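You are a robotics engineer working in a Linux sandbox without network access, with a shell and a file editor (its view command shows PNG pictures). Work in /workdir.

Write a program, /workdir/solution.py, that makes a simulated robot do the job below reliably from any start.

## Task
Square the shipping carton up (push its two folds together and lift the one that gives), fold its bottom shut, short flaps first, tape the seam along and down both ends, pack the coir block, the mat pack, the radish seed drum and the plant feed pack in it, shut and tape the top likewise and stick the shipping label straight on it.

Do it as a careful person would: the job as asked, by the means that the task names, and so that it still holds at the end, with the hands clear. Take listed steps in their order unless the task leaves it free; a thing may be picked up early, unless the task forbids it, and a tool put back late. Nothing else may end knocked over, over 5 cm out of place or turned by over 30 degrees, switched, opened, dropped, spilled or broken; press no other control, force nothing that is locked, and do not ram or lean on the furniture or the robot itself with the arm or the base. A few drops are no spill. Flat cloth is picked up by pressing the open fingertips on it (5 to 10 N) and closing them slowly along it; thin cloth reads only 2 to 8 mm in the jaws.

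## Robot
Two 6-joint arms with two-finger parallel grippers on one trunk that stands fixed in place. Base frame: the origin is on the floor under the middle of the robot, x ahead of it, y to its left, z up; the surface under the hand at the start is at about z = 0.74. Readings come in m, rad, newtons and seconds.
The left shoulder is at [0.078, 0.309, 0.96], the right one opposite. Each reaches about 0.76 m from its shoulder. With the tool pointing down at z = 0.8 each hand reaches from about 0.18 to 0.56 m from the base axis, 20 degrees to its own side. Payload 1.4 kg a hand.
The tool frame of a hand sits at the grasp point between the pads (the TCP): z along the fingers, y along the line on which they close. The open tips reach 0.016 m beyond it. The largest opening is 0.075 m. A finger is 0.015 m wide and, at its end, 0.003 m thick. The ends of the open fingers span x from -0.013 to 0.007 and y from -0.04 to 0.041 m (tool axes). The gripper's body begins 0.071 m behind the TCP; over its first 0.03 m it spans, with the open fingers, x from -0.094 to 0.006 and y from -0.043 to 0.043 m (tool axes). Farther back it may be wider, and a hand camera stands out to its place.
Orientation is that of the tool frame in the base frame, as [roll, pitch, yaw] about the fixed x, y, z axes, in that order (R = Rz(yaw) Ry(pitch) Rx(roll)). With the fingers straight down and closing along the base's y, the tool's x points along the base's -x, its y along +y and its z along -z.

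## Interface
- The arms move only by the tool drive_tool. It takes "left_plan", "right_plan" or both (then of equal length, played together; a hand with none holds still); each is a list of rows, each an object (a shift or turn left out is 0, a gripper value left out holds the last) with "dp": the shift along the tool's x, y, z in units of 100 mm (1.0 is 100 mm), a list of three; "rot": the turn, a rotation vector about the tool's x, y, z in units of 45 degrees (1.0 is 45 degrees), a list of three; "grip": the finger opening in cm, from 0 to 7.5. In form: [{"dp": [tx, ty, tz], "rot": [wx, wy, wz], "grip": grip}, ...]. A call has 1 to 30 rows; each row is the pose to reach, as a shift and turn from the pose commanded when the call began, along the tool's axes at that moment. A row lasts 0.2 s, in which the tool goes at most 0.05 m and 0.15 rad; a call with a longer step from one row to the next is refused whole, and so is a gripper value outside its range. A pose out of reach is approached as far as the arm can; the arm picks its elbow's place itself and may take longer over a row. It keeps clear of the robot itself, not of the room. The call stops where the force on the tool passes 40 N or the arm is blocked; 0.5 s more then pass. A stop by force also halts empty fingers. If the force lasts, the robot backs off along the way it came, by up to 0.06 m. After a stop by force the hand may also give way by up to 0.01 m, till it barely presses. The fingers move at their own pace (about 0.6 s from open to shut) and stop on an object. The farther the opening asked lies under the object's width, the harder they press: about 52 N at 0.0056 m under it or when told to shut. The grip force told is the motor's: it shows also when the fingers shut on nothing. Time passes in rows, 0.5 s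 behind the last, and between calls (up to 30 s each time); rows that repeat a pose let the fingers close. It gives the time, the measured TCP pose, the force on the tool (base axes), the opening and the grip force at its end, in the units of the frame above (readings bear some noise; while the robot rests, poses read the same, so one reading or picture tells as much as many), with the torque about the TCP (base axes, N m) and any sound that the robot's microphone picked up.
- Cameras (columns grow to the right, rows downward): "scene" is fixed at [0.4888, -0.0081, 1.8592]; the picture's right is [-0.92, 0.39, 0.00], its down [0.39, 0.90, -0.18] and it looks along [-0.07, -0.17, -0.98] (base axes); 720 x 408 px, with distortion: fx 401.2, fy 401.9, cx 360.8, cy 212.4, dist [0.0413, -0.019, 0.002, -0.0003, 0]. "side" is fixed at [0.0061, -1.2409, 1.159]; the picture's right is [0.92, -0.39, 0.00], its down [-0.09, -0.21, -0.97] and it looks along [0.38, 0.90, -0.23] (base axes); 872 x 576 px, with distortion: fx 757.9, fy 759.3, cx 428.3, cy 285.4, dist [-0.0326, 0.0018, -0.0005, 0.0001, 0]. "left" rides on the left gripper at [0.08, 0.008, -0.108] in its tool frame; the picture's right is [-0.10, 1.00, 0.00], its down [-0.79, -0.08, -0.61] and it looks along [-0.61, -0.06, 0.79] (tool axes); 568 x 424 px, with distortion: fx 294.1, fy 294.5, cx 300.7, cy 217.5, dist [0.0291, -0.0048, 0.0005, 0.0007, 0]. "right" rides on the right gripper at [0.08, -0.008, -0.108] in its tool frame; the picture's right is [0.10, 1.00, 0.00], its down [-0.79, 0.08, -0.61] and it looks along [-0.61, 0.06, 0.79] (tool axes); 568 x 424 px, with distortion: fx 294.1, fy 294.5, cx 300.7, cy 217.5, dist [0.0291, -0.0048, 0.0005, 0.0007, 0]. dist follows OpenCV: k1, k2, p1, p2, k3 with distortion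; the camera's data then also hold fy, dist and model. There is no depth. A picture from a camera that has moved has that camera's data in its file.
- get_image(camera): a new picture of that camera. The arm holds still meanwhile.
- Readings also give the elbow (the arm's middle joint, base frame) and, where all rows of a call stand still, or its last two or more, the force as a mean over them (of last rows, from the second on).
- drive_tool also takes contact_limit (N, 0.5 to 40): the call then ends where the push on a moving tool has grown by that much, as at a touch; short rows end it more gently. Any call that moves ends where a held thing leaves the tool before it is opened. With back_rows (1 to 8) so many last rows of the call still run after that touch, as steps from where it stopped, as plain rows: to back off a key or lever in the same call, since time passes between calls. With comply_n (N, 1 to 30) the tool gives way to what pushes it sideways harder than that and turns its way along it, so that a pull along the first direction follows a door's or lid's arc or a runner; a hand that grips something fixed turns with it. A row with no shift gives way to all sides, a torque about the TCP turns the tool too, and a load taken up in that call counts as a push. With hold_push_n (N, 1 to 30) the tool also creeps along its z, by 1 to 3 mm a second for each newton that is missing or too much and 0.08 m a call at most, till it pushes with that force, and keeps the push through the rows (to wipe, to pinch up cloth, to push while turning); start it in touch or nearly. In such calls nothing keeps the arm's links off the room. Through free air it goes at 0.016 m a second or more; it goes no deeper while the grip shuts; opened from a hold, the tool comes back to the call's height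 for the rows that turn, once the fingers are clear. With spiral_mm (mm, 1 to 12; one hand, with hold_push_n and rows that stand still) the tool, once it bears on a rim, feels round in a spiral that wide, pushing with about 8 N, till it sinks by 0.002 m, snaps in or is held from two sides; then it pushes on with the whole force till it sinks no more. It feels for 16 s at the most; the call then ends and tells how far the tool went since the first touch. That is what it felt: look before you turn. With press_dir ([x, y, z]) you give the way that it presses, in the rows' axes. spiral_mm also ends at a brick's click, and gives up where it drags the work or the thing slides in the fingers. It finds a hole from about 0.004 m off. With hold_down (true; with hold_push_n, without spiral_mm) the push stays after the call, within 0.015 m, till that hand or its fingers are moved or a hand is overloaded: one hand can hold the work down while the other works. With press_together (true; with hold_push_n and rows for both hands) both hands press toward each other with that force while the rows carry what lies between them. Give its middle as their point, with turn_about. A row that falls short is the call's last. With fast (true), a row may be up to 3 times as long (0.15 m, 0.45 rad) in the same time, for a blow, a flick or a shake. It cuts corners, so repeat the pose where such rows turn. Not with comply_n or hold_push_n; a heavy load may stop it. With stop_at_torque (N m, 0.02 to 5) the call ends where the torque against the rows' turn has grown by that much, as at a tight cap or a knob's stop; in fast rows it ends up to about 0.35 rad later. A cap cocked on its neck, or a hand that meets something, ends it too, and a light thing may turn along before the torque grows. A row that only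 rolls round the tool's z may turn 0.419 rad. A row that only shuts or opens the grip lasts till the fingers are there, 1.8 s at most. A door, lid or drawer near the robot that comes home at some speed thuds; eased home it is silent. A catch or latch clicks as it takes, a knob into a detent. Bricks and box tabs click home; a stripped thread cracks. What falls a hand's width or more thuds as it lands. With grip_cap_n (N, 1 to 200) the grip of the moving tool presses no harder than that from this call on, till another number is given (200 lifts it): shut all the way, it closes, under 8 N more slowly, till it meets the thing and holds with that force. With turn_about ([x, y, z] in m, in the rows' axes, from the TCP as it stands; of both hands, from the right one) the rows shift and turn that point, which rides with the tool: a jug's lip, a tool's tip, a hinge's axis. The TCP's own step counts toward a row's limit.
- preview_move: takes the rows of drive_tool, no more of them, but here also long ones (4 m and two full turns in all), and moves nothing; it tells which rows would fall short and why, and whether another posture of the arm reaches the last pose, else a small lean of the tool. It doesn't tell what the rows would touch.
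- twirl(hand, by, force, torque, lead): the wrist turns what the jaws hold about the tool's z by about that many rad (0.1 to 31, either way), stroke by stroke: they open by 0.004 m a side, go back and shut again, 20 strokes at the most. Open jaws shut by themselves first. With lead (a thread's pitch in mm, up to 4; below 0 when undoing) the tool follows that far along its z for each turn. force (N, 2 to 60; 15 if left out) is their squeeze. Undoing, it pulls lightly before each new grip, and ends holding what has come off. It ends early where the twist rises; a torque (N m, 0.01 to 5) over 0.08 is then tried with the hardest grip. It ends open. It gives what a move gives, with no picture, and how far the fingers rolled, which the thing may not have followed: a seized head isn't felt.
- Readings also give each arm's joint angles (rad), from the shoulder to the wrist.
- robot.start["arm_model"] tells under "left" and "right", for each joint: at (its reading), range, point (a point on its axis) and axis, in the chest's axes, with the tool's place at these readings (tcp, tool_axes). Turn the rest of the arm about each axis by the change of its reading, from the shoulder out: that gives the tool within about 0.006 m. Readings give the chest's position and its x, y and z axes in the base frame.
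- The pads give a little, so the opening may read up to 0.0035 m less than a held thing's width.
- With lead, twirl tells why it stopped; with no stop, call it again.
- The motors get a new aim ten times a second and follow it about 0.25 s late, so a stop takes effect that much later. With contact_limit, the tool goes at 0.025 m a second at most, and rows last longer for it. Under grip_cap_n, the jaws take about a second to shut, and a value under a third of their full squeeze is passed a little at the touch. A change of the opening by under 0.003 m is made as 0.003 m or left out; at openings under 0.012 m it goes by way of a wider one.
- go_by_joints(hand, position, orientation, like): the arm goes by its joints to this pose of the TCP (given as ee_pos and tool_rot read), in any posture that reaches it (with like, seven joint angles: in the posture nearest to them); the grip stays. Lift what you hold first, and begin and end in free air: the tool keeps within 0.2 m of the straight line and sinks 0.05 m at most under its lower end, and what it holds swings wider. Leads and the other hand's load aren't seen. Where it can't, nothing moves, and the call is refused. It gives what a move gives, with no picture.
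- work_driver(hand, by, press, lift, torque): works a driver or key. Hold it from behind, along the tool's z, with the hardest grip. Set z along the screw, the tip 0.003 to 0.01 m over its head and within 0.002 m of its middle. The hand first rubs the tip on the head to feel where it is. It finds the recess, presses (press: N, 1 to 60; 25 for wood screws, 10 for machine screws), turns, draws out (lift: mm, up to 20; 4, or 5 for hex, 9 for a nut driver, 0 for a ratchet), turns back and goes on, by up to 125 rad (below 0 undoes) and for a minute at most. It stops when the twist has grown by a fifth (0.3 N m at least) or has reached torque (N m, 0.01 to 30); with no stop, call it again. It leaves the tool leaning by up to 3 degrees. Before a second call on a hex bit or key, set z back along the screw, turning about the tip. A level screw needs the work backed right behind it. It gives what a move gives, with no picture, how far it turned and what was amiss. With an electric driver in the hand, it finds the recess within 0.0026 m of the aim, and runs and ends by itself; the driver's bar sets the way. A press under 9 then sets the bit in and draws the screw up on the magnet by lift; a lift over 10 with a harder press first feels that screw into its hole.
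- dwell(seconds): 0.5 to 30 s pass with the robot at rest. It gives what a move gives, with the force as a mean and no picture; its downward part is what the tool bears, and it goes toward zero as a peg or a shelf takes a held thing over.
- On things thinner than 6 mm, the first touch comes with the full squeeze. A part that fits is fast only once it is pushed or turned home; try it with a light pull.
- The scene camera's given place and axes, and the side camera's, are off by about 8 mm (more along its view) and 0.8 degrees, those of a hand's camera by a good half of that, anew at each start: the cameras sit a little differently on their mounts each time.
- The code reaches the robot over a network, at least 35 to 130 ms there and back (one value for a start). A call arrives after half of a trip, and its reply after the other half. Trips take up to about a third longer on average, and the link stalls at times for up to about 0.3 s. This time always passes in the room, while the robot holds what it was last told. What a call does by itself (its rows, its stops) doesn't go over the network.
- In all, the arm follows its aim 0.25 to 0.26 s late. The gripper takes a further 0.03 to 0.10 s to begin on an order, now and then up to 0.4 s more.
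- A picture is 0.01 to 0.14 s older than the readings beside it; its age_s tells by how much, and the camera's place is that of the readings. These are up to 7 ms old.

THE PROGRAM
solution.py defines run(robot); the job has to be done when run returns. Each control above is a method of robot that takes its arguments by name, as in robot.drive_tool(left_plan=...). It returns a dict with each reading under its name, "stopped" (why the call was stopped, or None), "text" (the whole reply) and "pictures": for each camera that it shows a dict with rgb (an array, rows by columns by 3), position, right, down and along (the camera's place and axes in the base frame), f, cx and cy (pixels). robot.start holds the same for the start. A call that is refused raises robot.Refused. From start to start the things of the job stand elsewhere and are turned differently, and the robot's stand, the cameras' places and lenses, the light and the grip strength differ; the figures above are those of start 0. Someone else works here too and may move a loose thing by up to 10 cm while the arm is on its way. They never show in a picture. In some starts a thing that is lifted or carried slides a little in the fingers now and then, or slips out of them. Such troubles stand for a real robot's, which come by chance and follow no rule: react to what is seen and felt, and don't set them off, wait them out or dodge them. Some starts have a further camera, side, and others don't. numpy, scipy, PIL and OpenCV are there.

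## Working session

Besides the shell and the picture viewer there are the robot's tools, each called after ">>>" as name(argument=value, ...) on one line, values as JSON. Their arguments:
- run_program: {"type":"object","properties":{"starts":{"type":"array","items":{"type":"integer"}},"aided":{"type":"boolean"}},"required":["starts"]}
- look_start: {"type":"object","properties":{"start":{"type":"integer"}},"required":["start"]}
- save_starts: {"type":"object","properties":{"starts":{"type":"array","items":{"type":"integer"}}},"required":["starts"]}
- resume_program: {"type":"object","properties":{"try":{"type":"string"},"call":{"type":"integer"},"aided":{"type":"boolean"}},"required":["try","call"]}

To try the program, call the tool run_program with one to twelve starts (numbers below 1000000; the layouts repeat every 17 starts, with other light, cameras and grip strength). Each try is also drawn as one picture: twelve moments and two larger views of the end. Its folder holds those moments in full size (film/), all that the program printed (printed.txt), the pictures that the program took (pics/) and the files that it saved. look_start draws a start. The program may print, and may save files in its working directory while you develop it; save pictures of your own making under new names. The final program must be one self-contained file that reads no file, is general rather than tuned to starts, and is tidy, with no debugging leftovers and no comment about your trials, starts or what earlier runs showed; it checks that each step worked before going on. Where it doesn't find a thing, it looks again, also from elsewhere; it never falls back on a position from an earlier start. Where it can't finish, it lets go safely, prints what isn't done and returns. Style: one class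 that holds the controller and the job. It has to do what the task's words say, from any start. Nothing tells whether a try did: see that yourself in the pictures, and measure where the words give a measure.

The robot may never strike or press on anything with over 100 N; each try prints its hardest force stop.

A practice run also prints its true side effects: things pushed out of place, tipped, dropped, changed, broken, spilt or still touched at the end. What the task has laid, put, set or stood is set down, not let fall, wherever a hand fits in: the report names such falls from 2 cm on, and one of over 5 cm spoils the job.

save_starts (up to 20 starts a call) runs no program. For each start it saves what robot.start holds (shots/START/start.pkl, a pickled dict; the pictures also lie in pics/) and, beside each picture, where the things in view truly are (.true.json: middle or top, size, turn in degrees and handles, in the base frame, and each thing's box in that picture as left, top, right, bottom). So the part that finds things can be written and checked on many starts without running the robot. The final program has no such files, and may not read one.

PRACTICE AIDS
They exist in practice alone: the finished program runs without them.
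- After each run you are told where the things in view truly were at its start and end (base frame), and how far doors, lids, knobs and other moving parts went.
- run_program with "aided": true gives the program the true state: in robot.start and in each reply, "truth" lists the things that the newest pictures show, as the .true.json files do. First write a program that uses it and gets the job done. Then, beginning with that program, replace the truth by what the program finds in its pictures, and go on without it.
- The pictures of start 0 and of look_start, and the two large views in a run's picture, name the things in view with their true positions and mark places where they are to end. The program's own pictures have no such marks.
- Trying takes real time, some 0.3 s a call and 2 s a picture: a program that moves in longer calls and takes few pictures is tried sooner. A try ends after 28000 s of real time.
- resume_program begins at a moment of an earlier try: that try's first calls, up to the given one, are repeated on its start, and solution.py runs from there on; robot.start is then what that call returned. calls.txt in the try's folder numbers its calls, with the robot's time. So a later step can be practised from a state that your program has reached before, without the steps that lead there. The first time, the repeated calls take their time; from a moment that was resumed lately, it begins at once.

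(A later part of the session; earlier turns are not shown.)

>>> run_program(starts=[195,173,200,201,202,203,204,205,206,207,208,209])

```text
start 195: the program ran to its end; ended at 1460 s after 762 calls; force stops 0; side effects: none; picture: runs/120_start195/film.png
truly, at the start (base frame, m): coir block middle [0.431, 0.532, 0.747], turned -144.0 degrees; shipping carton inside top [0.253, 0.173, 0.81], turned -21.0 degrees; mat pack middle [0.404, 0.379, 0.745], turned -22.0 degrees; radish seed drum middle [0.364, -0.094, 0.753], turned -155.0 degrees; plant feed pack middle [0.538, 0.053, 0.752], turned -157.0 degrees; shipping label middle [0.134, 0.546, 0.807], turned -23.0 degrees; label feeder middle [0.145, 0.569, 0.769], turned -23.0 degrees; shipping carton back bottom flap middle [0.377, 0.078, 0.742], turned to 0.0 degrees (shut 90.0, open 0.0); shipping carton front bottom flap middle [0.237, 0.131, 0.733], turned to 0.0 degrees (shut 90.0, open 0.0); shipping carton left bottom flap middle [0.21, 0.146, 0.74], turned to 0.0 degrees (shut 90.0, open 0.0); shipping carton right bottom flap middle [0.407, 0.071, 0.736], turned to -0.0 degrees (shut 90.0, open 0.0); shipping carton back wall middle [0.409, 0.161, 0.742], turned to 178.0 degrees (shut 90.0, open 0.0); shipping carton left wall middle [0.241, 0.225, 0.74], turned to 2.0 degrees (shut 90.0, open 0.0); shipping carton right wall middle [0.437, 0.15, 0.736], turned to 2.0 degrees (shut 90.0, open 0.0); shipping carton left top flap middle [0.271, 0.304, 0.74], turned to 0.0 degrees (shut 90.0, open 0.0); shipping carton back top flap middle [0.441, 0.244, 0.742], turned to 0.0 degrees (shut 90.0, open 0.0)
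truly, at the end (base frame, m): shipping carton middle [0.395, -0.047, 0.784], turned 165.0 degrees; coir block middle [0.475, 0.001, 0.755], turned -103.0 degrees; shipping carton inside top [0.415, 0.027, 0.739], turned 165.0 degrees; mat pack middle [0.351, 0.041, 0.753], turned 75.0 degrees; radish seed drum middle [0.424, 0.056, 0.757], turned 34.0 degrees; plant feed pack middle [0.405, -0.008, 0.756], turned -105.0 degrees; shipping label middle [0.432, 0.053, 0.837], turned -105.0 degrees; label feeder middle [0.145, 0.569, 0.769], turned -23.0 degrees
truly, parts that move: shipping carton back bottom flap turns from 90 (shut) to 0 (open) degrees: 0 at the start, -9.3 to 90.6 on the way, 90 at the end; shipping carton front bottom flap turns from 90 (shut) to 0 (open) degrees: 0 at the start, -1.9 to 90.7 on the way, 90 at the end; shipping carton left bottom flap turns from 90 (shut) to 0 (open) degrees: 0 at the start, 0 to 154.2 on the way, 89.7 at the end; shipping carton right bottom flap turns from 90 (shut) to 0 (open) degrees: -0 at the start, -0.1 to 150.9 on the way, 89.7 at the end; shipping carton back wall turns from 90 (shut) to 0 (open) degrees: 178 at the start, 45 to 178 on the way, 89.4 at the end; shipping carton left wall turns from 90 (shut) to 0 (open) degrees: 2 at the start, 2 to 135 on the way, 90.6 at the end; shipping carton right wall turns from 90 (shut) to 0 (open) degrees: 2 at the start, 2 to 135 on the way, 90.6 at the end; shipping carton left top flap turns from 90 (shut) to 0 (open) degrees: 0 at the start, 0 to 140.7 on the way, 90 at the end
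The carton is packed, taped and labelled.

start 173: the program ran to its end; ended at 1526 s after 839 calls; force stops 0; side effects: none; picture: runs/120_start173/film.png
truly, at the start (base frame, m): shipping carton middle [0.337, -0.103, 0.749], turned -90.0 degrees; coir block middle [0.51, 0.085, 0.763], turned -102.0 degrees; shipping carton inside top [0.292, -0.103, 0.826], turned -90.0 degrees; mat pack middle [0.366, 0.161, 0.761], turned -179.0 degrees; radish seed drum middle [0.584, -0.252, 0.769], turned -169.0 degrees; plant feed pack middle [0.593, -0.146, 0.768], turned 173.0 degrees; shipping label middle [0.383, 0.327, 0.822], turned -101.0 degrees; shipping carton back bottom flap middle [0.249, -0.253, 0.758], turned to 0.0 degrees (shut 90.0, open 0.0); shipping carton back wall middle [0.338, -0.253, 0.758], turned to 178.0 degrees (shut 90.0, open 0.0); shipping carton left wall middle [0.337, -0.073, 0.756], turned to 2.0 degrees (shut 90.0, open 0.0); shipping carton right bottom flap middle [0.253, -0.283, 0.752], turned to -0.0 degrees (shut 90.0, open 0.0); label feeder middle [0.409, 0.322, 0.785], turned -101.0 degrees; shipping carton front bottom flap middle [0.248, -0.103, 0.749], turned to 0.0 degrees (shut 90.0, open 0.0); shipping carton right wall middle [0.338, -0.283, 0.752], turned to 2.0 degrees (shut 90.0, open 0.0); shipping carton left bottom flap middle [0.252, -0.073, 0.756], turned to 0.0 degrees (shut 90.0, open 0.0); shipping carton left top flap middle [0.422, -0.072, 0.756], turned to 0.0 degrees (shut 90.0, open 0.0)
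truly, at the end (base frame, m): shipping carton middle [0.391, -0.107, 0.8], turned 156.0 degrees; coir block middle [0.473, -0.081, 0.77], turned 68.0 degrees; shipping carton inside top [0.422, -0.037, 0.755], turned 156.0 degrees; mat pack middle [0.353, -0.025, 0.768], turned -112.0 degrees; radish seed drum middle [0.426, -0.011, 0.773], turned 103.0 degrees; plant feed pack middle [0.408, -0.067, 0.772], turned -30.0 degrees; shipping label middle [0.438, -0.023, 0.852], turned -115.0 degrees; label feeder middle [0.409, 0.322, 0.785], turned -101.0 degrees
truly, parts that move: shipping carton back bottom flap turns from 90 (shut) to 0 (open) degrees: 0 at the start, -9.3 to 90.6 on the way, 90 at the end; shipping carton back wall turns from 90 (shut) to 0 (open) degrees: 178 at the start, 45 to 178 on the way, 90 at the end; shipping carton left wall turns from 90 (shut) to 0 (open) degrees: 2 at the start, 2 to 135 on the way, 90 at the end; shipping carton right bottom flap turns from 90 (shut) to 0 (open) degrees: -0 at the start, -0 to 153.5 on the way, 89.7 at the end; shipping carton front bottom flap turns from 90 (shut) to 0 (open) degrees: 0 at the start, -2.1 to 90.6 on the way, 90 at the end; shipping carton right wall turns from 90 (shut) to 0 (open) degrees: 2 at the start, 2 to 135 on the way, 90 at the end; shipping carton left bottom flap turns from 90 (shut) to 0 (open) degrees: 0 at the start, 0 to 149.9 on the way, 89.7 at the end; shipping carton left top flap turns from 90 (shut) to 0 (open) degrees: 0 at the start, -1.1 to 140.7 on the way, 90 at the end
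While squaring the carton: the fingers have missed the fold.
The carton is packed, taped and labelled.

start 200: the program ran to its end; ended at 1384 s after 760 calls; force stops 0; side effects: plant feed pack was let fall 2 cm into its place; picture: runs/120_start200/film.png
truly, at the start (base frame, m): shipping carton middle [0.357, 0.069, 0.743], turned -65.0 degrees; coir block middle [0.573, 0.121, 0.757], turned 124.0 degrees; shipping carton inside top [0.317, 0.05, 0.82], turned -65.0 degrees; mat pack middle [0.624, 0.254, 0.755], turned -16.0 degrees; radish seed drum middle [0.411, -0.24, 0.763], turned 164.0 degrees; plant feed pack middle [0.562, -0.191, 0.762], turned -114.0 degrees; shipping label middle [0.405, 0.307, 0.816], turned -102.0 degrees; shipping carton back bottom flap middle [0.341, -0.104, 0.752], turned to 0.0 degrees (shut 90.0, open 0.0); label feeder middle [0.431, 0.301, 0.779], turned -102.0 degrees; shipping carton back wall middle [0.421, -0.066, 0.752], turned to 178.0 degrees (shut 90.0, open 0.0); shipping carton left wall middle [0.344, 0.096, 0.75], turned to 2.0 degrees (shut 90.0, open 0.0); shipping carton left top flap middle [0.421, 0.133, 0.75], turned to 0.0 degrees (shut 90.0, open 0.0); shipping carton front bottom flap middle [0.277, 0.031, 0.743], turned to 0.0 degrees (shut 90.0, open 0.0); shipping carton left bottom flap middle [0.268, 0.06, 0.75], turned to 0.0 degrees (shut 90.0, open 0.0); shipping carton front top flap middle [0.438, 0.107, 0.743], turned to 0.0 degrees (shut 90.0, open 0.0); shipping carton back top flap middle [0.502, -0.028, 0.752], turned to 0.0 degrees (shut 90.0, open 0.0)
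truly, at the end (base frame, m): shipping carton middle [0.388, -0.103, 0.794], turned 156.0 degrees; coir block middle [0.468, -0.081, 0.764], turned -114.0 degrees; shipping carton inside top [0.419, -0.033, 0.749], turned 156.0 degrees; mat pack middle [0.347, -0.028, 0.762], turned 72.0 degrees; radish seed drum middle [0.437, 0.001, 0.767], turned -7.0 degrees; plant feed pack middle [0.402, -0.079, 0.766], turned -24.0 degrees; shipping label middle [0.428, -0.014, 0.846], turned -114.0 degrees; green tape gun middle [0.374, -0.391, 0.77], turned -8.0 degrees
truly, parts that move: shipping carton back bottom flap turns from 90 (shut) to 0 (open) degrees: 0 at the start, -10.1 to 90.5 on the way, 90 at the end; shipping carton back wall turns from 90 (shut) to 0 (open) degrees: 178 at the start, 45 to 178 on the way, 89 at the end; shipping carton left wall turns from 90 (shut) to 0 (open) degrees: 2 at the start, 2 to 135 on the way, 91 at the end; shipping carton left top flap turns from 90 (shut) to 0 (open) degrees: 0 at the start, -0.7 to 140.8 on the way, 90 at the end; shipping carton front bottom flap turns from 90 (shut) to 0 (open) degrees: 0 at the start, -2.5 to 90.6 on the way, 90 at the end; shipping carton left bottom flap turns from 90 (shut) to 0 (open) degrees: 0 at the start, 0 to 152.6 on the way, 89.7 at the end; shipping carton front top flap turns from 90 (shut) to 0 (open) degrees: 0 at the start, -5 to 90.4 on the way, 90.3 at the end; shipping carton back top flap turns from 90 (shut) to 0 (open) degrees: 0 at the start, -1.4 to 90.4 on the way, 90.3 at the end
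The carton is packed, taped and labelled.

start 201: the program ran to its end; ended at 1365 s after 768 calls; force stops 0; side effects: none; picture: runs/120_start201/film.png
truly, at the start (base frame, m): shipping carton middle [0.437, -0.041, 0.732], turned -87.0 degrees; coir block middle [0.507, 0.211, 0.746], turned -125.0 degrees; shipping carton inside top [0.392, -0.043, 0.809], turned -87.0 degrees; mat pack middle [0.327, 0.182, 0.744], turned 13.0 degrees; radish seed drum middle [0.554, -0.322, 0.752], turned -87.0 degrees; plant feed pack middle [0.271, -0.253, 0.751], turned -43.0 degrees; shipping label middle [0.404, 0.372, 0.806], turned -101.0 degrees; shipping carton back bottom flap middle [0.355, -0.195, 0.741], turned to 0.0 degrees (shut 90.0, open 0.0); shipping carton right bottom flap middle [0.36, -0.224, 0.735], turned to -0.0 degrees (shut 90.0, open 0.0); shipping carton back wall middle [0.443, -0.191, 0.741], turned to 178.0 degrees (shut 90.0, open 0.0); shipping carton right wall middle [0.445, -0.221, 0.735], turned to 2.0 degrees (shut 90.0, open 0.0); shipping carton back top flap middle [0.532, -0.187, 0.741], turned to 0.0 degrees (shut 90.0, open 0.0); shipping carton right top flap middle [0.53, -0.217, 0.735], turned to -0.0 degrees (shut 90.0, open 0.0); shipping carton front bottom flap middle [0.348, -0.045, 0.732], turned to 0.0 degrees (shut 90.0, open 0.0); shipping carton left bottom flap middle [0.35, -0.015, 0.739], turned to 0.0 degrees (shut 90.0, open 0.0); shipping carton left wall middle [0.435, -0.011, 0.739], turned to 2.0 degrees (shut 90.0, open 0.0)
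truly, at the end (base frame, m): shipping carton middle [0.387, -0.106, 0.783], turned 157.0 degrees; coir block middle [0.463, -0.082, 0.754], turned -110.0 degrees; shipping carton inside top [0.417, -0.036, 0.738], turned 157.0 degrees; mat pack middle [0.36, -0.015, 0.752], turned 67.0 degrees; radish seed drum middle [0.428, -0.01, 0.756], turned 31.0 degrees; plant feed pack middle [0.405, -0.059, 0.755], turned 157.0 degrees; shipping label middle [0.428, -0.017, 0.835], turned -113.0 degrees; green tape gun middle [0.367, -0.476, 0.759], turned 13.0 degrees; label feeder middle [0.43, 0.367, 0.768], turned -101.0 degrees
truly, parts that move: shipping carton back bottom flap turns from 90 (shut) to 0 (open) degrees: 0 at the start, -9.3 to 90.6 on the way, 90 at the end; shipping carton right bottom flap turns from 90 (shut) to 0 (open) degrees: -0 at the start, -0 to 149.8 on the way, 89.7 at the end; shipping carton back wall turns from 90 (shut) to 0 (open) degrees: 178 at the start, 45 to 178 on the way, 89.3 at the end; shipping carton right wall turns from 90 (shut) to 0 (open) degrees: 2 at the start, 2 to 135 on the way, 90.7 at the end; shipping carton back top flap turns from 90 (shut) to 0 (open) degrees: 0 at the start, -1.4 to 90.4 on the way, 90.4 at the end; shipping carton right top flap turns from 90 (shut) to 0 (open) degrees: -0 at the start, -1 to 146.1 on the way, 91.1 at the end; shipping carton front bottom flap turns from 90 (shut) to 0 (open) degrees: 0 at the start, -2.1 to 90.8 on the way, 90 at the end; shipping carton left bottom flap turns from 90 (shut) to 0 (open) degrees: 0 at the start, 0 to 153.7 on the way, 89.7 at the end
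The carton is packed, taped and labelled.

start 202: the program ran to its end; ended at 1954 s after 990 calls; force stops 0; side effects: none; picture: runs/120_start202/film.png
truly, at the start (base frame, m): shipping carton middle [0.463, 0.052, 0.741], turned -71.0 degrees; coir block middle [0.679, 0.22, 0.755], turned 120.0 degrees; shipping carton inside top [0.421, 0.038, 0.818], turned -71.0 degrees; mat pack middle [0.56, 0.253, 0.753], turned 26.0 degrees; radish seed drum middle [0.702, 0.031, 0.761], turned -50.0 degrees; plant feed pack middle [0.73, -0.052, 0.76], turned 47.0 degrees; shipping label middle [0.32, 0.48, 0.815], turned -105.0 degrees; label feeder middle [0.346, 0.473, 0.777], turned -105.0 degrees; shipping carton back bottom flap middle [0.428, -0.118, 0.75], turned to 0.0 degrees (shut 90.0, open 0.0); shipping carton front bottom flap middle [0.379, 0.023, 0.741], turned to 0.0 degrees (shut 90.0, open 0.0); shipping carton right bottom flap middle [0.441, -0.146, 0.744], turned to -0.0 degrees (shut 90.0, open 0.0); shipping carton left bottom flap middle [0.373, 0.053, 0.748], turned to 0.0 degrees (shut 90.0, open 0.0); shipping carton back wall middle [0.512, -0.089, 0.75], turned to 178.0 degrees (shut 90.0, open 0.0); shipping carton right wall middle [0.522, -0.118, 0.744], turned to 2.0 degrees (shut 90.0, open 0.0); shipping carton left wall middle [0.453, 0.081, 0.748], turned to 2.0 degrees (shut 90.0, open 0.0); shipping carton back top flap middle [0.596, -0.06, 0.75], turned to 0.0 degrees (shut 90.0, open 0.0)
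truly, at the end (base frame, m): shipping carton middle [0.406, -0.102, 0.792], turned 156.0 degrees; coir block middle [0.486, -0.08, 0.763], turned -115.0 degrees; shipping carton inside top [0.436, -0.032, 0.747], turned 156.0 degrees; mat pack middle [0.365, -0.025, 0.761], turned 67.0 degrees; radish seed drum middle [0.442, -0.004, 0.765], turned -160.0 degrees; plant feed pack middle [0.421, -0.068, 0.764], turned 67.0 degrees; shipping label middle [0.447, -0.008, 0.844], turned -113.0 degrees; label feeder middle [0.346, 0.473, 0.777], turned -105.0 degrees
truly, parts that move: shipping carton back bottom flap turns from 90 (shut) to 0 (open) degrees: 0 at the start, -10.5 to 90.6 on the way, 90 at the end; shipping carton front bottom flap turns from 90 (shut) to 0 (open) degrees: 0 at the start, -2.1 to 90.7 on the way, 90 at the end; shipping carton right bottom flap turns from 90 (shut) to 0 (open) degrees: -0 at the start, -0 to 152.8 on the way, 89.7 at the end; shipping carton left bottom flap turns from 90 (shut) to 0 (open) degrees: 0 at the start, 0 to 153.5 on the way, 89.7 at the end; shipping carton back wall turns from 90 (shut) to 0 (open) degrees: 178 at the start, 45 to 178 on the way, 90.5 at the end; shipping carton right wall turns from 90 (shut) to 0 (open) degrees: 2 at the start, 2 to 135 on the way, 89.5 at the end; shipping carton left wall turns from 90 (shut) to 0 (open) degrees: 2 at the start, 2 to 135 on the way, 89.5 at the end; shipping carton back top flap turns from 90 (shut) to 0 (open) degrees: 0 at the start, -1.4 to 90.4 on the way, 90.4 at the end
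While moving the radish seed drum aside: the left hand cannot reach that far.
While moving the plant feed pack aside: the plant feed pack is not in the fingers.
The carton is packed, taped and labelled.

start 203: the program ran to its end; ended at 1390 s after 763 calls; force stops 0; side effects: none; picture: runs/120_start203/film.png
truly, at the start (base frame, m): shipping carton middle [0.373, 0.052, 0.735], turned -93.0 degrees; coir block middle [0.603, 0.196, 0.75], turned -59.0 degrees; shipping carton inside top [0.329, 0.055, 0.812], turned -93.0 degrees; mat pack middle [0.315, 0.254, 0.748], turned -161.0 degrees; radish seed drum middle [0.562, 0.098, 0.756], turned 90.0 degrees; plant feed pack middle [0.514, -0.251, 0.755], turned 127.0 degrees; shipping label middle [0.488, 0.332, 0.809], turned -91.0 degrees; shipping carton back bottom flap middle [0.277, -0.093, 0.744], turned to 0.0 degrees (shut 90.0, open 0.0); shipping carton right bottom flap middle [0.279, -0.123, 0.738], turned to -0.0 degrees (shut 90.0, open 0.0); shipping carton back wall middle [0.365, -0.097, 0.744], turned to 178.0 degrees (shut 90.0, open 0.0); shipping carton right wall middle [0.364, -0.128, 0.738], turned to 2.0 degrees (shut 90.0, open 0.0); shipping carton front bottom flap middle [0.285, 0.057, 0.735], turned to 0.0 degrees (shut 90.0, open 0.0); shipping carton left bottom flap middle [0.29, 0.087, 0.742], turned to 0.0 degrees (shut 90.0, open 0.0); shipping carton left wall middle [0.375, 0.082, 0.742], turned to 2.0 degrees (shut 90.0, open 0.0); shipping carton back top flap middle [0.454, -0.102, 0.744], turned to 0.0 degrees (shut 90.0, open 0.0); shipping carton right top flap middle [0.449, -0.132, 0.738], turned to -0.0 degrees (shut 90.0, open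 0.0)
truly, at the end (base frame, m): shipping carton middle [0.391, -0.104, 0.786], turned 157.0 degrees; coir block middle [0.472, -0.068, 0.757], turned 69.0 degrees; shipping carton inside top [0.421, -0.034, 0.741], turned 157.0 degrees; mat pack middle [0.351, -0.021, 0.755], turned -113.0 degrees; radish seed drum middle [0.44, -0.003, 0.759], turned 20.0 degrees; plant feed pack middle [0.406, -0.067, 0.758], turned 67.0 degrees; shipping label middle [0.434, -0.015, 0.839], turned -113.0 degrees
truly, parts that move: shipping carton back bottom flap turns from 90 (shut) to 0 (open) degrees: 0 at the start, -9.8 to 90.7 on the way, 90 at the end; shipping carton right bottom flap turns from 90 (shut) to 0 (open) degrees: -0 at the start, -0 to 155.6 on the way, 89.7 at the end; shipping carton back wall turns from 90 (shut) to 0 (open) degrees: 178 at the start, 45 to 178 on the way, 90.6 at the end; shipping carton right wall turns from 90 (shut) to 0 (open) degrees: 2 at the start, 2 to 135 on the way, 89.4 at the end; shipping carton front bottom flap turns from 90 (shut) to 0 (open) degrees: 0 at the start, -2.1 to 90.7 on the way, 90 at the end; shipping carton left bottom flap turns from 90 (shut) to 0 (open) degrees: 0 at the start, 0 to 152.1 on the way, 89.7 at the end; shipping carton left wall turns from 90 (shut) to 0 (open) degrees: 2 at the start, 2 to 135 on the way, 89.4 at the end; shipping carton back top flap turns from 90 (shut) to 0 (open) degrees: 0 at the start, -1.4 to 90.4 on the way, 90.3 at the end
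The carton is packed, taped and labelled.

start 204: the program ran to its end; ended at 1438 s after 766 calls; force stops 0; side effects: none; picture: runs/120_start204/film.png
truly, at the start (base frame, m): shipping carton middle [0.417, -0.068, 0.746], turned -89.0 degrees; coir block middle [0.435, 0.126, 0.76], turned -72.0 degrees; shipping carton inside top [0.373, -0.069, 0.822], turned -89.0 degrees; mat pack middle [0.63, 0.001, 0.758], turned -98.0 degrees; radish seed drum middle [0.63, -0.273, 0.766], turned -25.0 degrees; plant feed pack middle [0.45, -0.371, 0.765], turned -70.0 degrees; shipping label middle [0.535, 0.134, 0.819], turned -81.0 degrees; shipping carton back bottom flap middle [0.332, -0.22, 0.755], turned to 0.0 degrees (shut 90.0, open 0.0); shipping carton right bottom flap middle [0.337, -0.25, 0.748], turned to -0.0 degrees (shut 90.0, open 0.0); shipping carton back wall middle [0.421, -0.218, 0.755], turned to 178.0 degrees (shut 90.0, open 0.0); shipping carton right wall middle [0.422, -0.248, 0.748], turned to 2.0 degrees (shut 90.0, open 0.0); shipping carton left bottom flap middle [0.332, -0.04, 0.752], turned to 0.0 degrees (shut 90.0, open 0.0); shipping carton front bottom flap middle [0.328, -0.07, 0.746], turned to 0.0 degrees (shut 90.0, open 0.0); shipping carton left wall middle [0.416, -0.038, 0.752], turned to 2.0 degrees (shut 90.0, open 0.0); shipping carton back top flap middle [0.51, -0.216, 0.755], turned to 0.0 degrees (shut 90.0, open 0.0); shipping carton right top flap middle [0.507, -0.246, 0.748], turned to -0.0 degrees (shut 90.0, open 0.0)
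truly, at the end (base frame, m): shipping carton middle [0.383, -0.157, 0.796], turned 149.0 degrees; coir block middle [0.472, -0.138, 0.767], turned 53.0 degrees; shipping carton inside top [0.423, -0.091, 0.752], turned 149.0 degrees; mat pack middle [0.352, -0.075, 0.765], turned -117.0 degrees; radish seed drum middle [0.454, -0.072, 0.772], turned 118.0 degrees; plant feed pack middle [0.405, -0.123, 0.768], turned 149.0 degrees; shipping label middle [0.435, -0.08, 0.849], turned -121.0 degrees
truly, parts that move: shipping carton back bottom flap turns from 90 (shut) to 0 (open) degrees: 0 at the start, -8.2 to 90.6 on the way, 90 at the end; shipping carton right bottom flap turns from 90 (shut) to 0 (open) degrees: -0 at the start, -0 to 154.5 on the way, 89.7 at the end; shipping carton back wall turns from 90 (shut) to 0 (open) degrees: 178 at the start, 45 to 178 on the way, 90.7 at the end; shipping carton right wall turns from 90 (shut) to 0 (open) degrees: 2 at the start, 2 to 135 on the way, 89.3 at the end; shipping carton left bottom flap turns from 90 (shut) to 0 (open) degrees: 0 at the start, 0 to 154.9 on the way, 89.7 at the end; shipping carton front bottom flap turns from 90 (shut) to 0 (open) degrees: 0 at the start, -2.2 to 90.6 on the way, 90 at the end; shipping carton left wall turns from 90 (shut) to 0 (open) degrees: 2 at the start, 2 to 135 on the way, 89.3 at the end; shipping carton back top flap turns from 90 (shut) to 0 (open) degrees: 0 at the start, -1.4 to 90.4 on the way, 90.3 at the end
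The carton is packed, taped and labelled.

start 205: the program ran to its end; ended at 1936 s after 1042 calls; force stops 0; side effects: none; picture: runs/120_start205/film.png
truly, at the start (base frame, m): shipping carton middle [0.48, 0.073, 0.737], turned -76.0 degrees; coir block middle [0.695, 0.125, 0.751], turned 68.0 degrees; shipping carton inside top [0.437, 0.062, 0.814], turned -76.0 degrees; mat pack middle [0.532, 0.293, 0.749], turned -153.0 degrees; radish seed drum middle [0.747, -0.077, 0.757], turned -159.0 degrees; plant feed pack middle [0.726, -0.174, 0.756], turned -60.0 degrees; shipping label middle [0.405, 0.374, 0.811], turned -76.0 degrees; shipping carton left bottom flap middle [0.39, 0.081, 0.744], turned to 0.0 degrees (shut 90.0, open 0.0); shipping carton left wall middle [0.473, 0.102, 0.744], turned to 2.0 degrees (shut 90.0, open 0.0); shipping carton front bottom flap middle [0.394, 0.051, 0.737], turned to 0.0 degrees (shut 90.0, open 0.0); label feeder middle [0.43, 0.38, 0.773], turned -76.0 degrees; shipping carton left top flap middle [0.555, 0.123, 0.744], turned to 0.0 degrees (shut 90.0, open 0.0); shipping carton front top flap middle [0.566, 0.094, 0.737], turned to 0.0 degrees (shut 90.0, open 0.0); shipping carton back bottom flap middle [0.43, -0.094, 0.746], turned to 0.0 degrees (shut 90.0, open 0.0); shipping carton back wall middle [0.516, -0.073, 0.746], turned to 178.0 degrees (shut 90.0, open 0.0); shipping carton right bottom flap middle [0.441, -0.122, 0.74], turned to -0.0 degrees (shut 90.0, open 0.0)
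truly, at the end (base frame, m): shipping carton middle [0.394, -0.106, 0.788], turned 157.0 degrees; coir block middle [0.471, -0.074, 0.759], turned -112.0 degrees; shipping carton inside top [0.423, -0.035, 0.743], turned 157.0 degrees; mat pack middle [0.361, -0.016, 0.757], turned -111.0 degrees; radish seed drum middle [0.435, -0.008, 0.761], turned 178.0 degrees; plant feed pack middle [0.405, -0.071, 0.76], turned 61.0 degrees; shipping label middle [0.429, -0.016, 0.84], turned -112.0 degrees; label feeder middle [0.43, 0.38, 0.773], turned -76.0 degrees
truly, parts that move: shipping carton left bottom flap turns from 90 (shut) to 0 (open) degrees: 0 at the start, 0 to 154.1 on the way, 89.7 at the end; shipping carton left wall turns from 90 (shut) to 0 (open) degrees: 2 at the start, 2 to 135 on the way, 88.4 at the end; shipping carton front bottom flap turns from 90 (shut) to 0 (open) degrees: 0 at the start, -2.2 to 90.6 on the way, 90 at the end; shipping carton left top flap turns from 90 (shut) to 0 (open) degrees: 0 at the start, -0.4 to 140.8 on the way, 90 at the end; shipping carton front top flap turns from 90 (shut) to 0 (open) degrees: 0 at the start, -6.7 to 90.4 on the way, 90.3 at the end; shipping carton back bottom flap turns from 90 (shut) to 0 (open) degrees: 0 at the start, -9.8 to 90.5 on the way, 90 at the end; shipping carton back wall turns from 90 (shut) to 0 (open) degrees: 178 at the start, 45 to 178 on the way, 91.6 at the end; shipping carton right bottom flap turns from 90 (shut) to 0 (open) degrees: -0 at the start, -0 to 154.2 on the way, 89.9 at the end
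The carton is packed, taped and labelled.

start 206: the program ran to its end; ended at 1668 s after 849 calls; force stops 0; side effects: none; picture: runs/120_start206/film.png
truly, at the start (base frame, m): shipping carton middle [0.337, -0.026, 0.737], turned -2.0 degrees; coir block middle [0.609, 0.208, 0.751], turned 57.0 degrees; shipping carton inside top [0.336, -0.07, 0.813], turned -2.0 degrees; mat pack middle [0.283, 0.182, 0.749], turned -163.0 degrees; radish seed drum middle [0.487, -0.256, 0.757], turned 141.0 degrees; plant feed pack middle [0.28, -0.238, 0.756], turned -122.0 degrees; shipping label middle [0.407, 0.359, 0.81], turned -80.0 degrees; shipping carton left top flap middle [0.31, 0.06, 0.743], turned to 0.0 degrees (shut 90.0, open 0.0); shipping carton front top flap middle [0.34, 0.063, 0.737], turned to 0.0 degrees (shut 90.0, open 0.0); shipping carton left wall middle [0.307, -0.025, 0.743], turned to 2.0 degrees (shut 90.0, open 0.0); shipping carton left bottom flap middle [0.304, -0.109, 0.743], turned to 0.0 degrees (shut 90.0, open 0.0); shipping carton front bottom flap middle [0.334, -0.114, 0.737], turned to 0.0 degrees (shut 90.0, open 0.0); shipping carton back top flap middle [0.49, 0.058, 0.746], turned to 0.0 degrees (shut 90.0, open 0.0); shipping carton back wall middle [0.487, -0.031, 0.746], turned to 178.0 degrees (shut 90.0, open 0.0); shipping carton back bottom flap middle [0.484, -0.12, 0.746], turned to 0.0 degrees (shut 90.0, open 0.0); shipping carton right bottom flap middle [0.514, -0.117, 0.739], turned to -0.0 degrees (shut 90.0, open 0.0)
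truly, at the end (base frame, m): shipping carton middle [0.389, -0.104, 0.787], turned 157.0 degrees; coir block middle [0.472, -0.072, 0.758], turned 69.0 degrees; shipping carton inside top [0.419, -0.034, 0.743], turned 157.0 degrees; mat pack middle [0.355, -0.017, 0.756], turned -115.0 degrees; radish seed drum middle [0.432, -0.009, 0.76], turned 161.0 degrees; plant feed pack middle [0.405, -0.072, 0.759], turned -115.0 degrees; shipping label middle [0.432, -0.016, 0.84], turned -113.0 degrees; green tape gun middle [0.435, -0.472, 0.764], turned -3.0 degrees; label feeder middle [0.432, 0.364, 0.772], turned -80.0 degrees
truly, parts that move: shipping carton left top flap turns from 90 (shut) to 0 (open) degrees: 0 at the start, 0 to 140.7 on the way, 90 at the end; shipping carton front top flap turns from 90 (shut) to 0 (open) degrees: 0 at the start, -5.4 to 90.4 on the way, 90.2 at the end; shipping carton left wall turns from 90 (shut) to 0 (open) degrees: 2 at the start, 2 to 135 on the way, 91 at the end; shipping carton left bottom flap turns from 90 (shut) to 0 (open) degrees: 0 at the start, 0 to 155.8 on the way, 89.7 at the end; shipping carton front bottom flap turns from 90 (shut) to 0 (open) degrees: 0 at the start, -2.1 to 90.6 on the way, 90 at the end; shipping carton back top flap turns from 90 (shut) to 0 (open) degrees: 0 at the start, -1.4 to 90.4 on the way, 90.3 at the end; shipping carton back wall turns from 90 (shut) to 0 (open) degrees: 178 at the start, 45 to 178 on the way, 89 at the end; shipping carton back bottom flap turns from 90 (shut) to 0 (open) degrees: 0 at the start, -6.4 to 90.6 on the way, 90 at the end
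While packing the plant feed pack: the plant feed pack is not in the fingers.
The carton is packed, taped and labelled.

start 207: the program ran to its end; ended at 1271 s after 723 calls; force stops 0; side effects: plant feed pack was let fall 2 cm into its place; picture: runs/120_start207/film.png
truly, at the start (base frame, m): shipping carton middle [0.337, -0.103, 0.746], turned -90.0 degrees; coir block middle [0.51, 0.085, 0.761], turned -102.0 degrees; shipping carton inside top [0.292, -0.103, 0.823], turned -90.0 degrees; mat pack middle [0.366, 0.161, 0.759], turned -179.0 degrees; radish seed drum middle [0.584, -0.252, 0.767], turned -169.0 degrees; plant feed pack middle [0.593, -0.146, 0.766], turned 173.0 degrees; shipping label middle [0.383, 0.327, 0.82], turned -101.0 degrees; shipping carton back wall middle [0.338, -0.253, 0.755], turned to 178.0 degrees (shut 90.0, open 0.0); shipping carton back top flap middle [0.427, -0.252, 0.755], turned to 0.0 degrees (shut 90.0, open 0.0); shipping carton left wall middle [0.337, -0.073, 0.753], turned to 2.0 degrees (shut 90.0, open 0.0); shipping carton front top flap middle [0.426, -0.102, 0.746], turned to 0.0 degrees (shut 90.0, open 0.0); shipping carton right wall middle [0.338, -0.283, 0.749], turned to 2.0 degrees (shut 90.0, open 0.0); shipping carton left top flap middle [0.422, -0.072, 0.753], turned to 0.0 degrees (shut 90.0, open 0.0); shipping carton back bottom flap middle [0.249, -0.253, 0.755], turned to 0.0 degrees (shut 90.0, open 0.0); shipping carton right top flap middle [0.423, -0.282, 0.749], turned to -0.0 degrees (shut 90.0, open 0.0); shipping carton front bottom flap middle [0.248, -0.103, 0.746], turned to 0.0 degrees (shut 90.0, open 0.0)
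truly, at the end (base frame, m): shipping carton middle [0.392, -0.106, 0.797], turned 157.0 degrees; coir block middle [0.475, -0.078, 0.768], turned -113.0 degrees; shipping carton inside top [0.423, -0.036, 0.752], turned 157.0 degrees; mat pack middle [0.356, -0.018, 0.766], turned -114.0 degrees; radish seed drum middle [0.435, -0.005, 0.77], turned -111.0 degrees; plant feed pack middle [0.41, -0.072, 0.769], turned -24.0 degrees; shipping label middle [0.436, -0.012, 0.85], turned -114.0 degrees; label feeder middle [0.409, 0.322, 0.782], turned -101.0 degrees
truly, parts that move: shipping carton back wall turns from 90 (shut) to 0 (open) degrees: 178 at the start, 45 to 178 on the way, 89.1 at the end; shipping carton back top flap turns from 90 (shut) to 0 (open) degrees: 0 at the start, -1.4 to 90.4 on the way, 90.3 at the end; shipping carton left wall turns from 90 (shut) to 0 (open) degrees: 2 at the start, 2 to 135 on the way, 90.9 at the end; shipping carton front top flap turns from 90 (shut) to 0 (open) degrees: 0 at the start, -5.2 to 90.4 on the way, 90.2 at the end; shipping carton right wall turns from 90 (shut) to 0 (open) degrees: 2 at the start, 2 to 135 on the way, 90.9 at the end; shipping carton left top flap turns from 90 (shut) to 0 (open) degrees: 0 at the start, -0.7 to 140.8 on the way, 90 at the end; shipping carton back bottom flap turns from 90 (shut) to 0 (open) degrees: 0 at the start, -8.9 to 90.5 on the way, 90 at the end; shipping carton right top flap turns from 90 (shut) to 0 (open) degrees: -0 at the start, -1.9 to 142.9 on the way, 90 at the end
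The carton is packed, taped and labelled.

start 208: the program ran to its end; ended at 1655 s after 889 calls; force stops 0; side effects: none; picture: runs/120_start208/film.png
truly, at the start (base frame, m): shipping carton middle [0.447, -0.131, 0.751], turned -108.0 degrees; coir block middle [0.65, 0.048, 0.766], turned 142.0 degrees; shipping carton inside top [0.404, -0.117, 0.828], turned -108.0 degrees; mat pack middle [0.449, 0.062, 0.764], turned 83.0 degrees; radish seed drum middle [0.666, -0.221, 0.772], turned -145.0 degrees; plant feed pack middle [0.347, -0.413, 0.771], turned 28.0 degrees; shipping label middle [0.567, 0.214, 0.825], turned -85.0 degrees; shipping carton back bottom flap middle [0.317, -0.247, 0.76], turned to 0.0 degrees (shut 90.0, open 0.0); shipping carton right bottom flap middle [0.312, -0.277, 0.754], turned to -0.0 degrees (shut 90.0, open 0.0); shipping carton back wall middle [0.402, -0.274, 0.76], turned to 178.0 degrees (shut 90.0, open 0.0); shipping carton right wall middle [0.392, -0.302, 0.754], turned to 2.0 degrees (shut 90.0, open 0.0); shipping carton front bottom flap middle [0.362, -0.104, 0.751], turned to 0.0 degrees (shut 90.0, open 0.0); shipping carton left bottom flap middle [0.375, -0.076, 0.758], turned to 0.0 degrees (shut 90.0, open 0.0); shipping carton left wall middle [0.456, -0.102, 0.758], turned to 2.0 degrees (shut 90.0, open 0.0); shipping carton back top flap middle [0.486, -0.3, 0.76], turned to 0.0 degrees (shut 90.0, open 0.0); shipping carton right top flap middle [0.473, -0.328, 0.754], turned to -0.0 degrees (shut 90.0, open 0.0)
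truly, at the end (base frame, m): shipping carton middle [0.391, -0.102, 0.802], turned 157.0 degrees; coir block middle [0.475, -0.069, 0.773], turned -117.0 degrees; shipping carton inside top [0.422, -0.032, 0.757], turned 157.0 degrees; mat pack middle [0.351, -0.018, 0.771], turned -115.0 degrees; radish seed drum middle [0.429, -0.002, 0.775], turned -95.0 degrees; plant feed pack middle [0.408, -0.064, 0.774], turned 65.0 degrees; shipping label middle [0.436, -0.013, 0.855], turned -114.0 degrees; green tape gun middle [0.436, -0.621, 0.779], turned 7.0 degrees
truly, parts that move: shipping carton back bottom flap turns from 90 (shut) to 0 (open) degrees: 0 at the start, -8.7 to 90.5 on the way, 90 at the end; shipping carton right bottom flap turns from 90 (shut) to 0 (open) degrees: -0 at the start, -0 to 152.8 on the way, 89.7 at the end; shipping carton back wall turns from 90 (shut) to 0 (open) degrees: 178 at the start, 45 to 178 on the way, 91.4 at the end; shipping carton right wall turns from 90 (shut) to 0 (open) degrees: 2 at the start, 2 to 135 on the way, 88.6 at the end; shipping carton front bottom flap turns from 90 (shut) to 0 (open) degrees: 0 at the start, -2.2 to 90.6 on the way, 90 at the end; shipping carton left bottom flap turns from 90 (shut) to 0 (open) degrees: 0 at the start, 0 to 153.3 on the way, 89.7 at the end; shipping carton left wall turns from 90 (shut) to 0 (open) degrees: 2 at the start, 2 to 135 on the way, 88.6 at the end; shipping carton back top flap turns from 90 (shut) to 0 (open) degrees: 0 at the start, -1.4 to 90.3 on the way, 90.3 at the end
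The carton is packed, taped and labelled.

start 209: the program ran to its end; ended at 1346 s after 746 calls; force stops 0; side effects: none; picture: runs/120_start209/film.png
truly, at the start (base frame, m): shipping carton middle [0.406, 0.003, 0.74], turned -92.0 degrees; coir block middle [0.597, 0.152, 0.754], turned 82.0 degrees; shipping carton inside top [0.361, 0.005, 0.817], turned -92.0 degrees; mat pack middle [0.628, 0.032, 0.752], turned -19.0 degrees; radish seed drum middle [0.606, -0.323, 0.76], turned 131.0 degrees; plant feed pack middle [0.614, -0.239, 0.759], turned -28.0 degrees; shipping label middle [0.417, 0.313, 0.813], turned -92.0 degrees; shipping carton left bottom flap middle [0.322, 0.037, 0.746], turned to 0.0 degrees (shut 90.0, open 0.0); shipping carton front bottom flap middle [0.317, 0.007, 0.74], turned to 0.0 degrees (shut 90.0, open 0.0); green tape gun middle [0.447, -0.461, 0.767], turned 2.0 degrees; shipping carton left wall middle [0.407, 0.033, 0.746], turned to 2.0 degrees (shut 90.0, open 0.0); label feeder middle [0.443, 0.312, 0.776], turned -92.0 degrees; shipping carton left top flap middle [0.492, 0.03, 0.746], turned to 0.0 degrees (shut 90.0, open 0.0); shipping carton back bottom flap middle [0.311, -0.143, 0.749], turned to 0.0 degrees (shut 90.0, open 0.0); shipping carton front top flap middle [0.494, 0.0, 0.74], turned to 0.0 degrees (shut 90.0, open 0.0); shipping carton back wall middle [0.4, -0.147, 0.749], turned to 178.0 degrees (shut 90.0, open 0.0)
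truly, at the end (base frame, m): shipping carton middle [0.392, -0.108, 0.791], turned 157.0 degrees; coir block middle [0.468, -0.084, 0.761], turned 68.0 degrees; shipping carton inside top [0.423, -0.038, 0.746], turned 157.0 degrees; mat pack middle [0.361, -0.021, 0.759], turned 68.0 degrees; radish seed drum middle [0.434, -0.008, 0.764], turned 104.0 degrees; plant feed pack middle [0.406, -0.069, 0.763], turned 71.0 degrees; shipping label middle [0.429, -0.019, 0.843], turned -114.0 degrees; label feeder middle [0.443, 0.312, 0.776], turned -92.0 degrees
truly, parts that move: shipping carton left bottom flap turns from 90 (shut) to 0 (open) degrees: 0 at the start, 0 to 151.8 on the way, 89.7 at the end; shipping carton front bottom flap turns from 90 (shut) to 0 (open) degrees: 0 at the start, -6.7 to 90.8 on the way, 90 at the end; shipping carton left wall turns from 90 (shut) to 0 (open) degrees: 2 at the start, 2 to 135 on the way, 89.1 at the end; shipping carton left top flap turns from 90 (shut) to 0 (open) degrees: 0 at the start, -0.7 to 140.7 on the way, 90.2 at the end; shipping carton back bottom flap turns from 90 (shut) to 0 (open) degrees: 0 at the start, -9.4 to 90.6 on the way, 90 at the end; shipping carton front top flap turns from 90 (shut) to 0 (open) degrees: 0 at the start, -5.4 to 90.5 on the way, 90.3 at the end; shipping carton back wall turns from 90 (shut) to 0 (open) degrees: 178 at the start, 45 to 178 on the way, 90.9 at the end; shipping carton right bottom flap turns from 90 (shut) to 0 (open) degrees: -0 at the start, -0 to 156 on the way, 90 at the end
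The carton is packed, taped and labelled.
```

```bash
cd /workdir && cp solution.py old/final120.py && cp -r src old/src120; ls runs/120_start200 runs/120_start200/film; ls runs/120_start200/pics | tail -12; cat ends.py | head -40
```

```text
runs/120_start200:
calls.txt
film
film.png
pics
printed.txt
solution.py

runs/120_start200/film:
00_0s.png
01_98s.png
02_279s.png
03_568s.png
04_735s.png
05_853s.png
06_948s.png
07_1008s.png
08_1084s.png
09_1160s.png
10_1280s.png
11_1384s.png
761_scene.json
761_scene.png
765_left.json
765_left.png
766_scene.json
766_scene.png
789_left.json
789_left.png
791_right.json
791_right.png
792_scene.json
792_scene.png
from off import *
ims=[]
for r in sorted(glob.glob('runs/'+sys.argv[1]+'*')):
    best={}
    for f in sorted(glob.glob(r+'/view*.pk')):
        v,st=pickle.loads(zlib.decompress(open(f,'rb').read()))
        if not st['taped']: continue
        c=st['things']['carton']; T=st['T']; P=dict(zip(carton_plates(c),placed(carton_plates(c).values(),c.p,c.R)))
        E=[norm(P[w].centre-T[n]['centre']) for w in WALLS for n in [w+' wall' if w!='front' else 'shipping carton'] if n in T and T[n]['n']>=max(t['n'] for t in T.values())-3]
        if not E or max(E)>0.012: continue
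        for w in SHORT:
            n=unit(P[w].centre-c.p); d=v.p-P[w].centre
            a,b=np.mgrid[-60:61,-85:86]/1000; pts=P[w].centre+a[...,None]*-c.R[:,1]+b[...,None]*c.R[:,2]; px=project(v,pts)
            vis=sample(v.open.astype(np.float32),px)[:,55:115].mean(); sc=max(unit(d)@n,0)*vis**3/norm(d)**.5
            k=(len(st['taped']),w if len(st['taped'])==1 else 'near' if n[0]<0 else 'far')
            if sc>best.get(k,(0,))[0]: best[k]=(sc,sample(v.rgb,px))
    if not best: continue
    for k in [(1,SHORT[0]),(1,SHORT[1]),(2,'near'),(2,'far')]:
        im=best[k][1].astype(np.float32) if k in best else np.zeros((121,171,3),np.float32); im=(im*130/max(np.median(im.max(2)),1)).clip(0,255).astype(np.uint8)
        cv2.putText(im,r.split('start')[1]+' '+str(k[0])+k[1],(2,12),0,0.4,(255,255,0),1); ims.append(im)
mont(ims,8,171)
```

View /workdir/runs/120_start200/film.png

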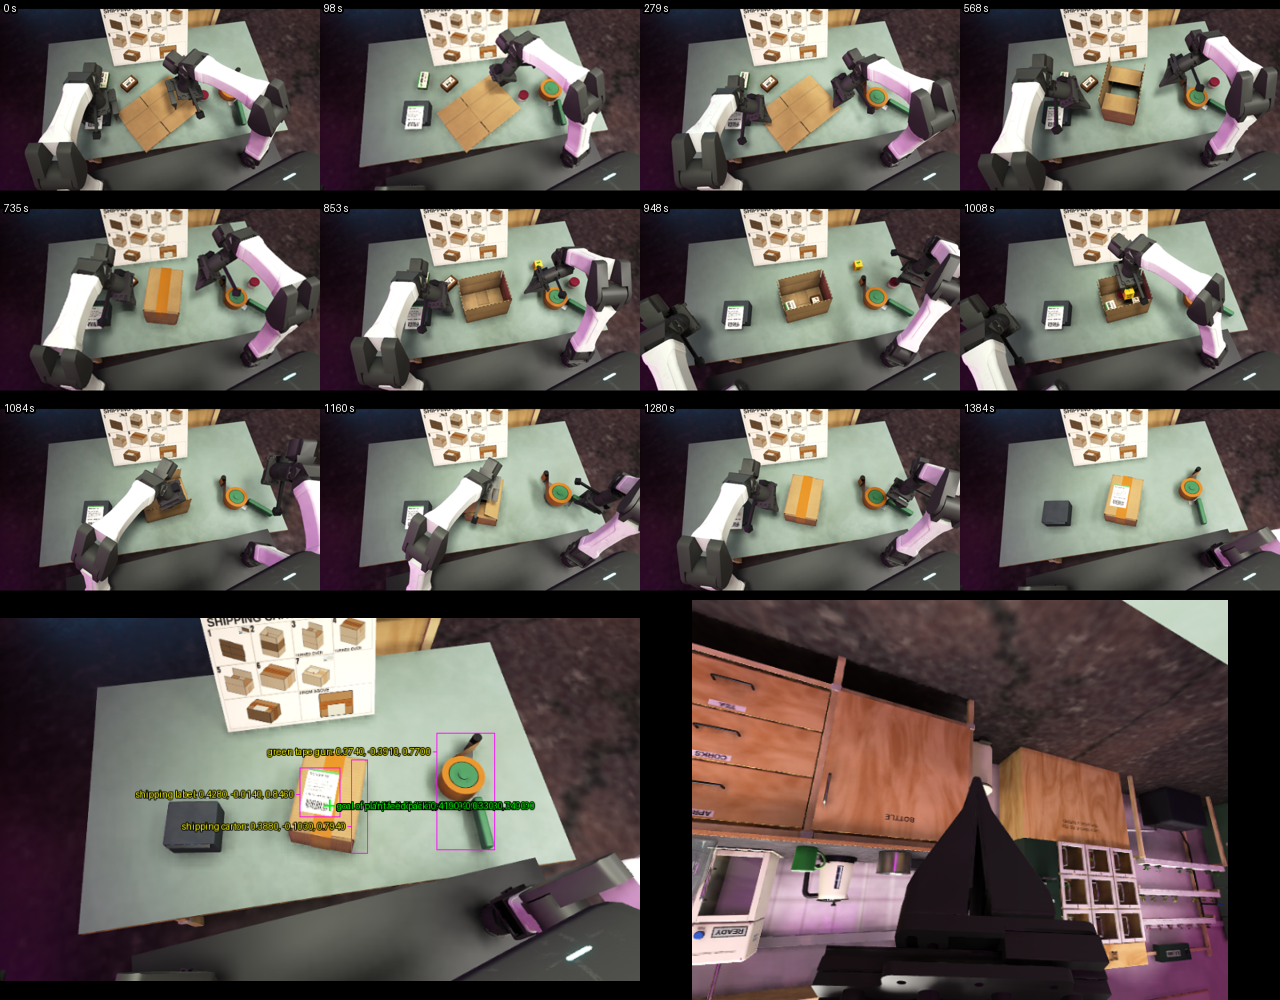

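```bash
cd /workdir && cat runs/120_start200/pics/792_scene.json | head -c 700; echo; cat runs/120_start200/pics/791_right.json | head -c 700; echo; ls runs/120_start200/pics | grep png | tail -42 | tr '\n' ' '; python3 - <<'E'
import cv2,glob,numpy as np
ims=[]
for r in sorted(glob.glob('runs/120_start*')):
    f=sorted(glob.glob(r+'/film/11_*'))[0]
    im=cv2.imread(f); h,w=im.shape[:2]
    im=im[int(h*.12):int(h*.85),int(w*.22):int(w*.82)]
    im=cv2.resize(im,(480,int(480*im.shape[0]/im.shape[1])))
    cv2.putText(im,r.split('start')[1],(4,20),0,0.7,(0,255,255),2); ims.append(cv2.resize(im,(480,330)))
cv2.imwrite('/tmp/end120.png',np.vstack([np.hstack(ims[i:i+4]) for i in range(0,12,4)]))
E
```

```text
{"position": [0.0618, 0.078, 1.7066], "right": [-0.2371, -0.9715, 0.0], "down": [-0.907, 0.2213, -0.3583], "along": [0.3481, -0.0849, -0.9336], "f": 442.9, "cx": 360.8, "cy": 212.4, "fy": 443.7, "dist": [0.0413, -0.019, 0.002, -0.0003, 0], "model": "radial", "age_s": 0.107}
{"position": [0.2839, -0.2721, 1.0306], "right": [-0.0635, 0.6939, 0.7173], "down": [0.8347, -0.3571, 0.4193], "along": [0.547, 0.6254, -0.5565], "f": 294.1, "cx": 300.7, "cy": 217.5, "fy": 294.5, "dist": [0.0291, -0.0048, 0.0005, 0.0007, 0], "model": "radial", "age_s": 0.038}
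593_left.png 595_right.png 596_scene.png 600_left.png 602_right.png 603_scene.png 617_left.png 619_right.png 620_scene.png 624_left.png 625_scene.png 638_left.png 640_right.png 641_scene.png 645_left.png 647_right.png 648_scene.png 660_left.png 662_right.png 663_scene.png 666_right.png 667_scene.png 674_left.png 675_scene.png 677_left.png 682_left.png 731_left.png 733_right.png 734_scene.png 738_left.png 740_right.png 741_scene.png 744_right.png 745_scene.png 758_left.png 760_right.png 761_scene.png 765_left.png 766_scene.png 789_left.png 791_right.png 792_scene.png 
```

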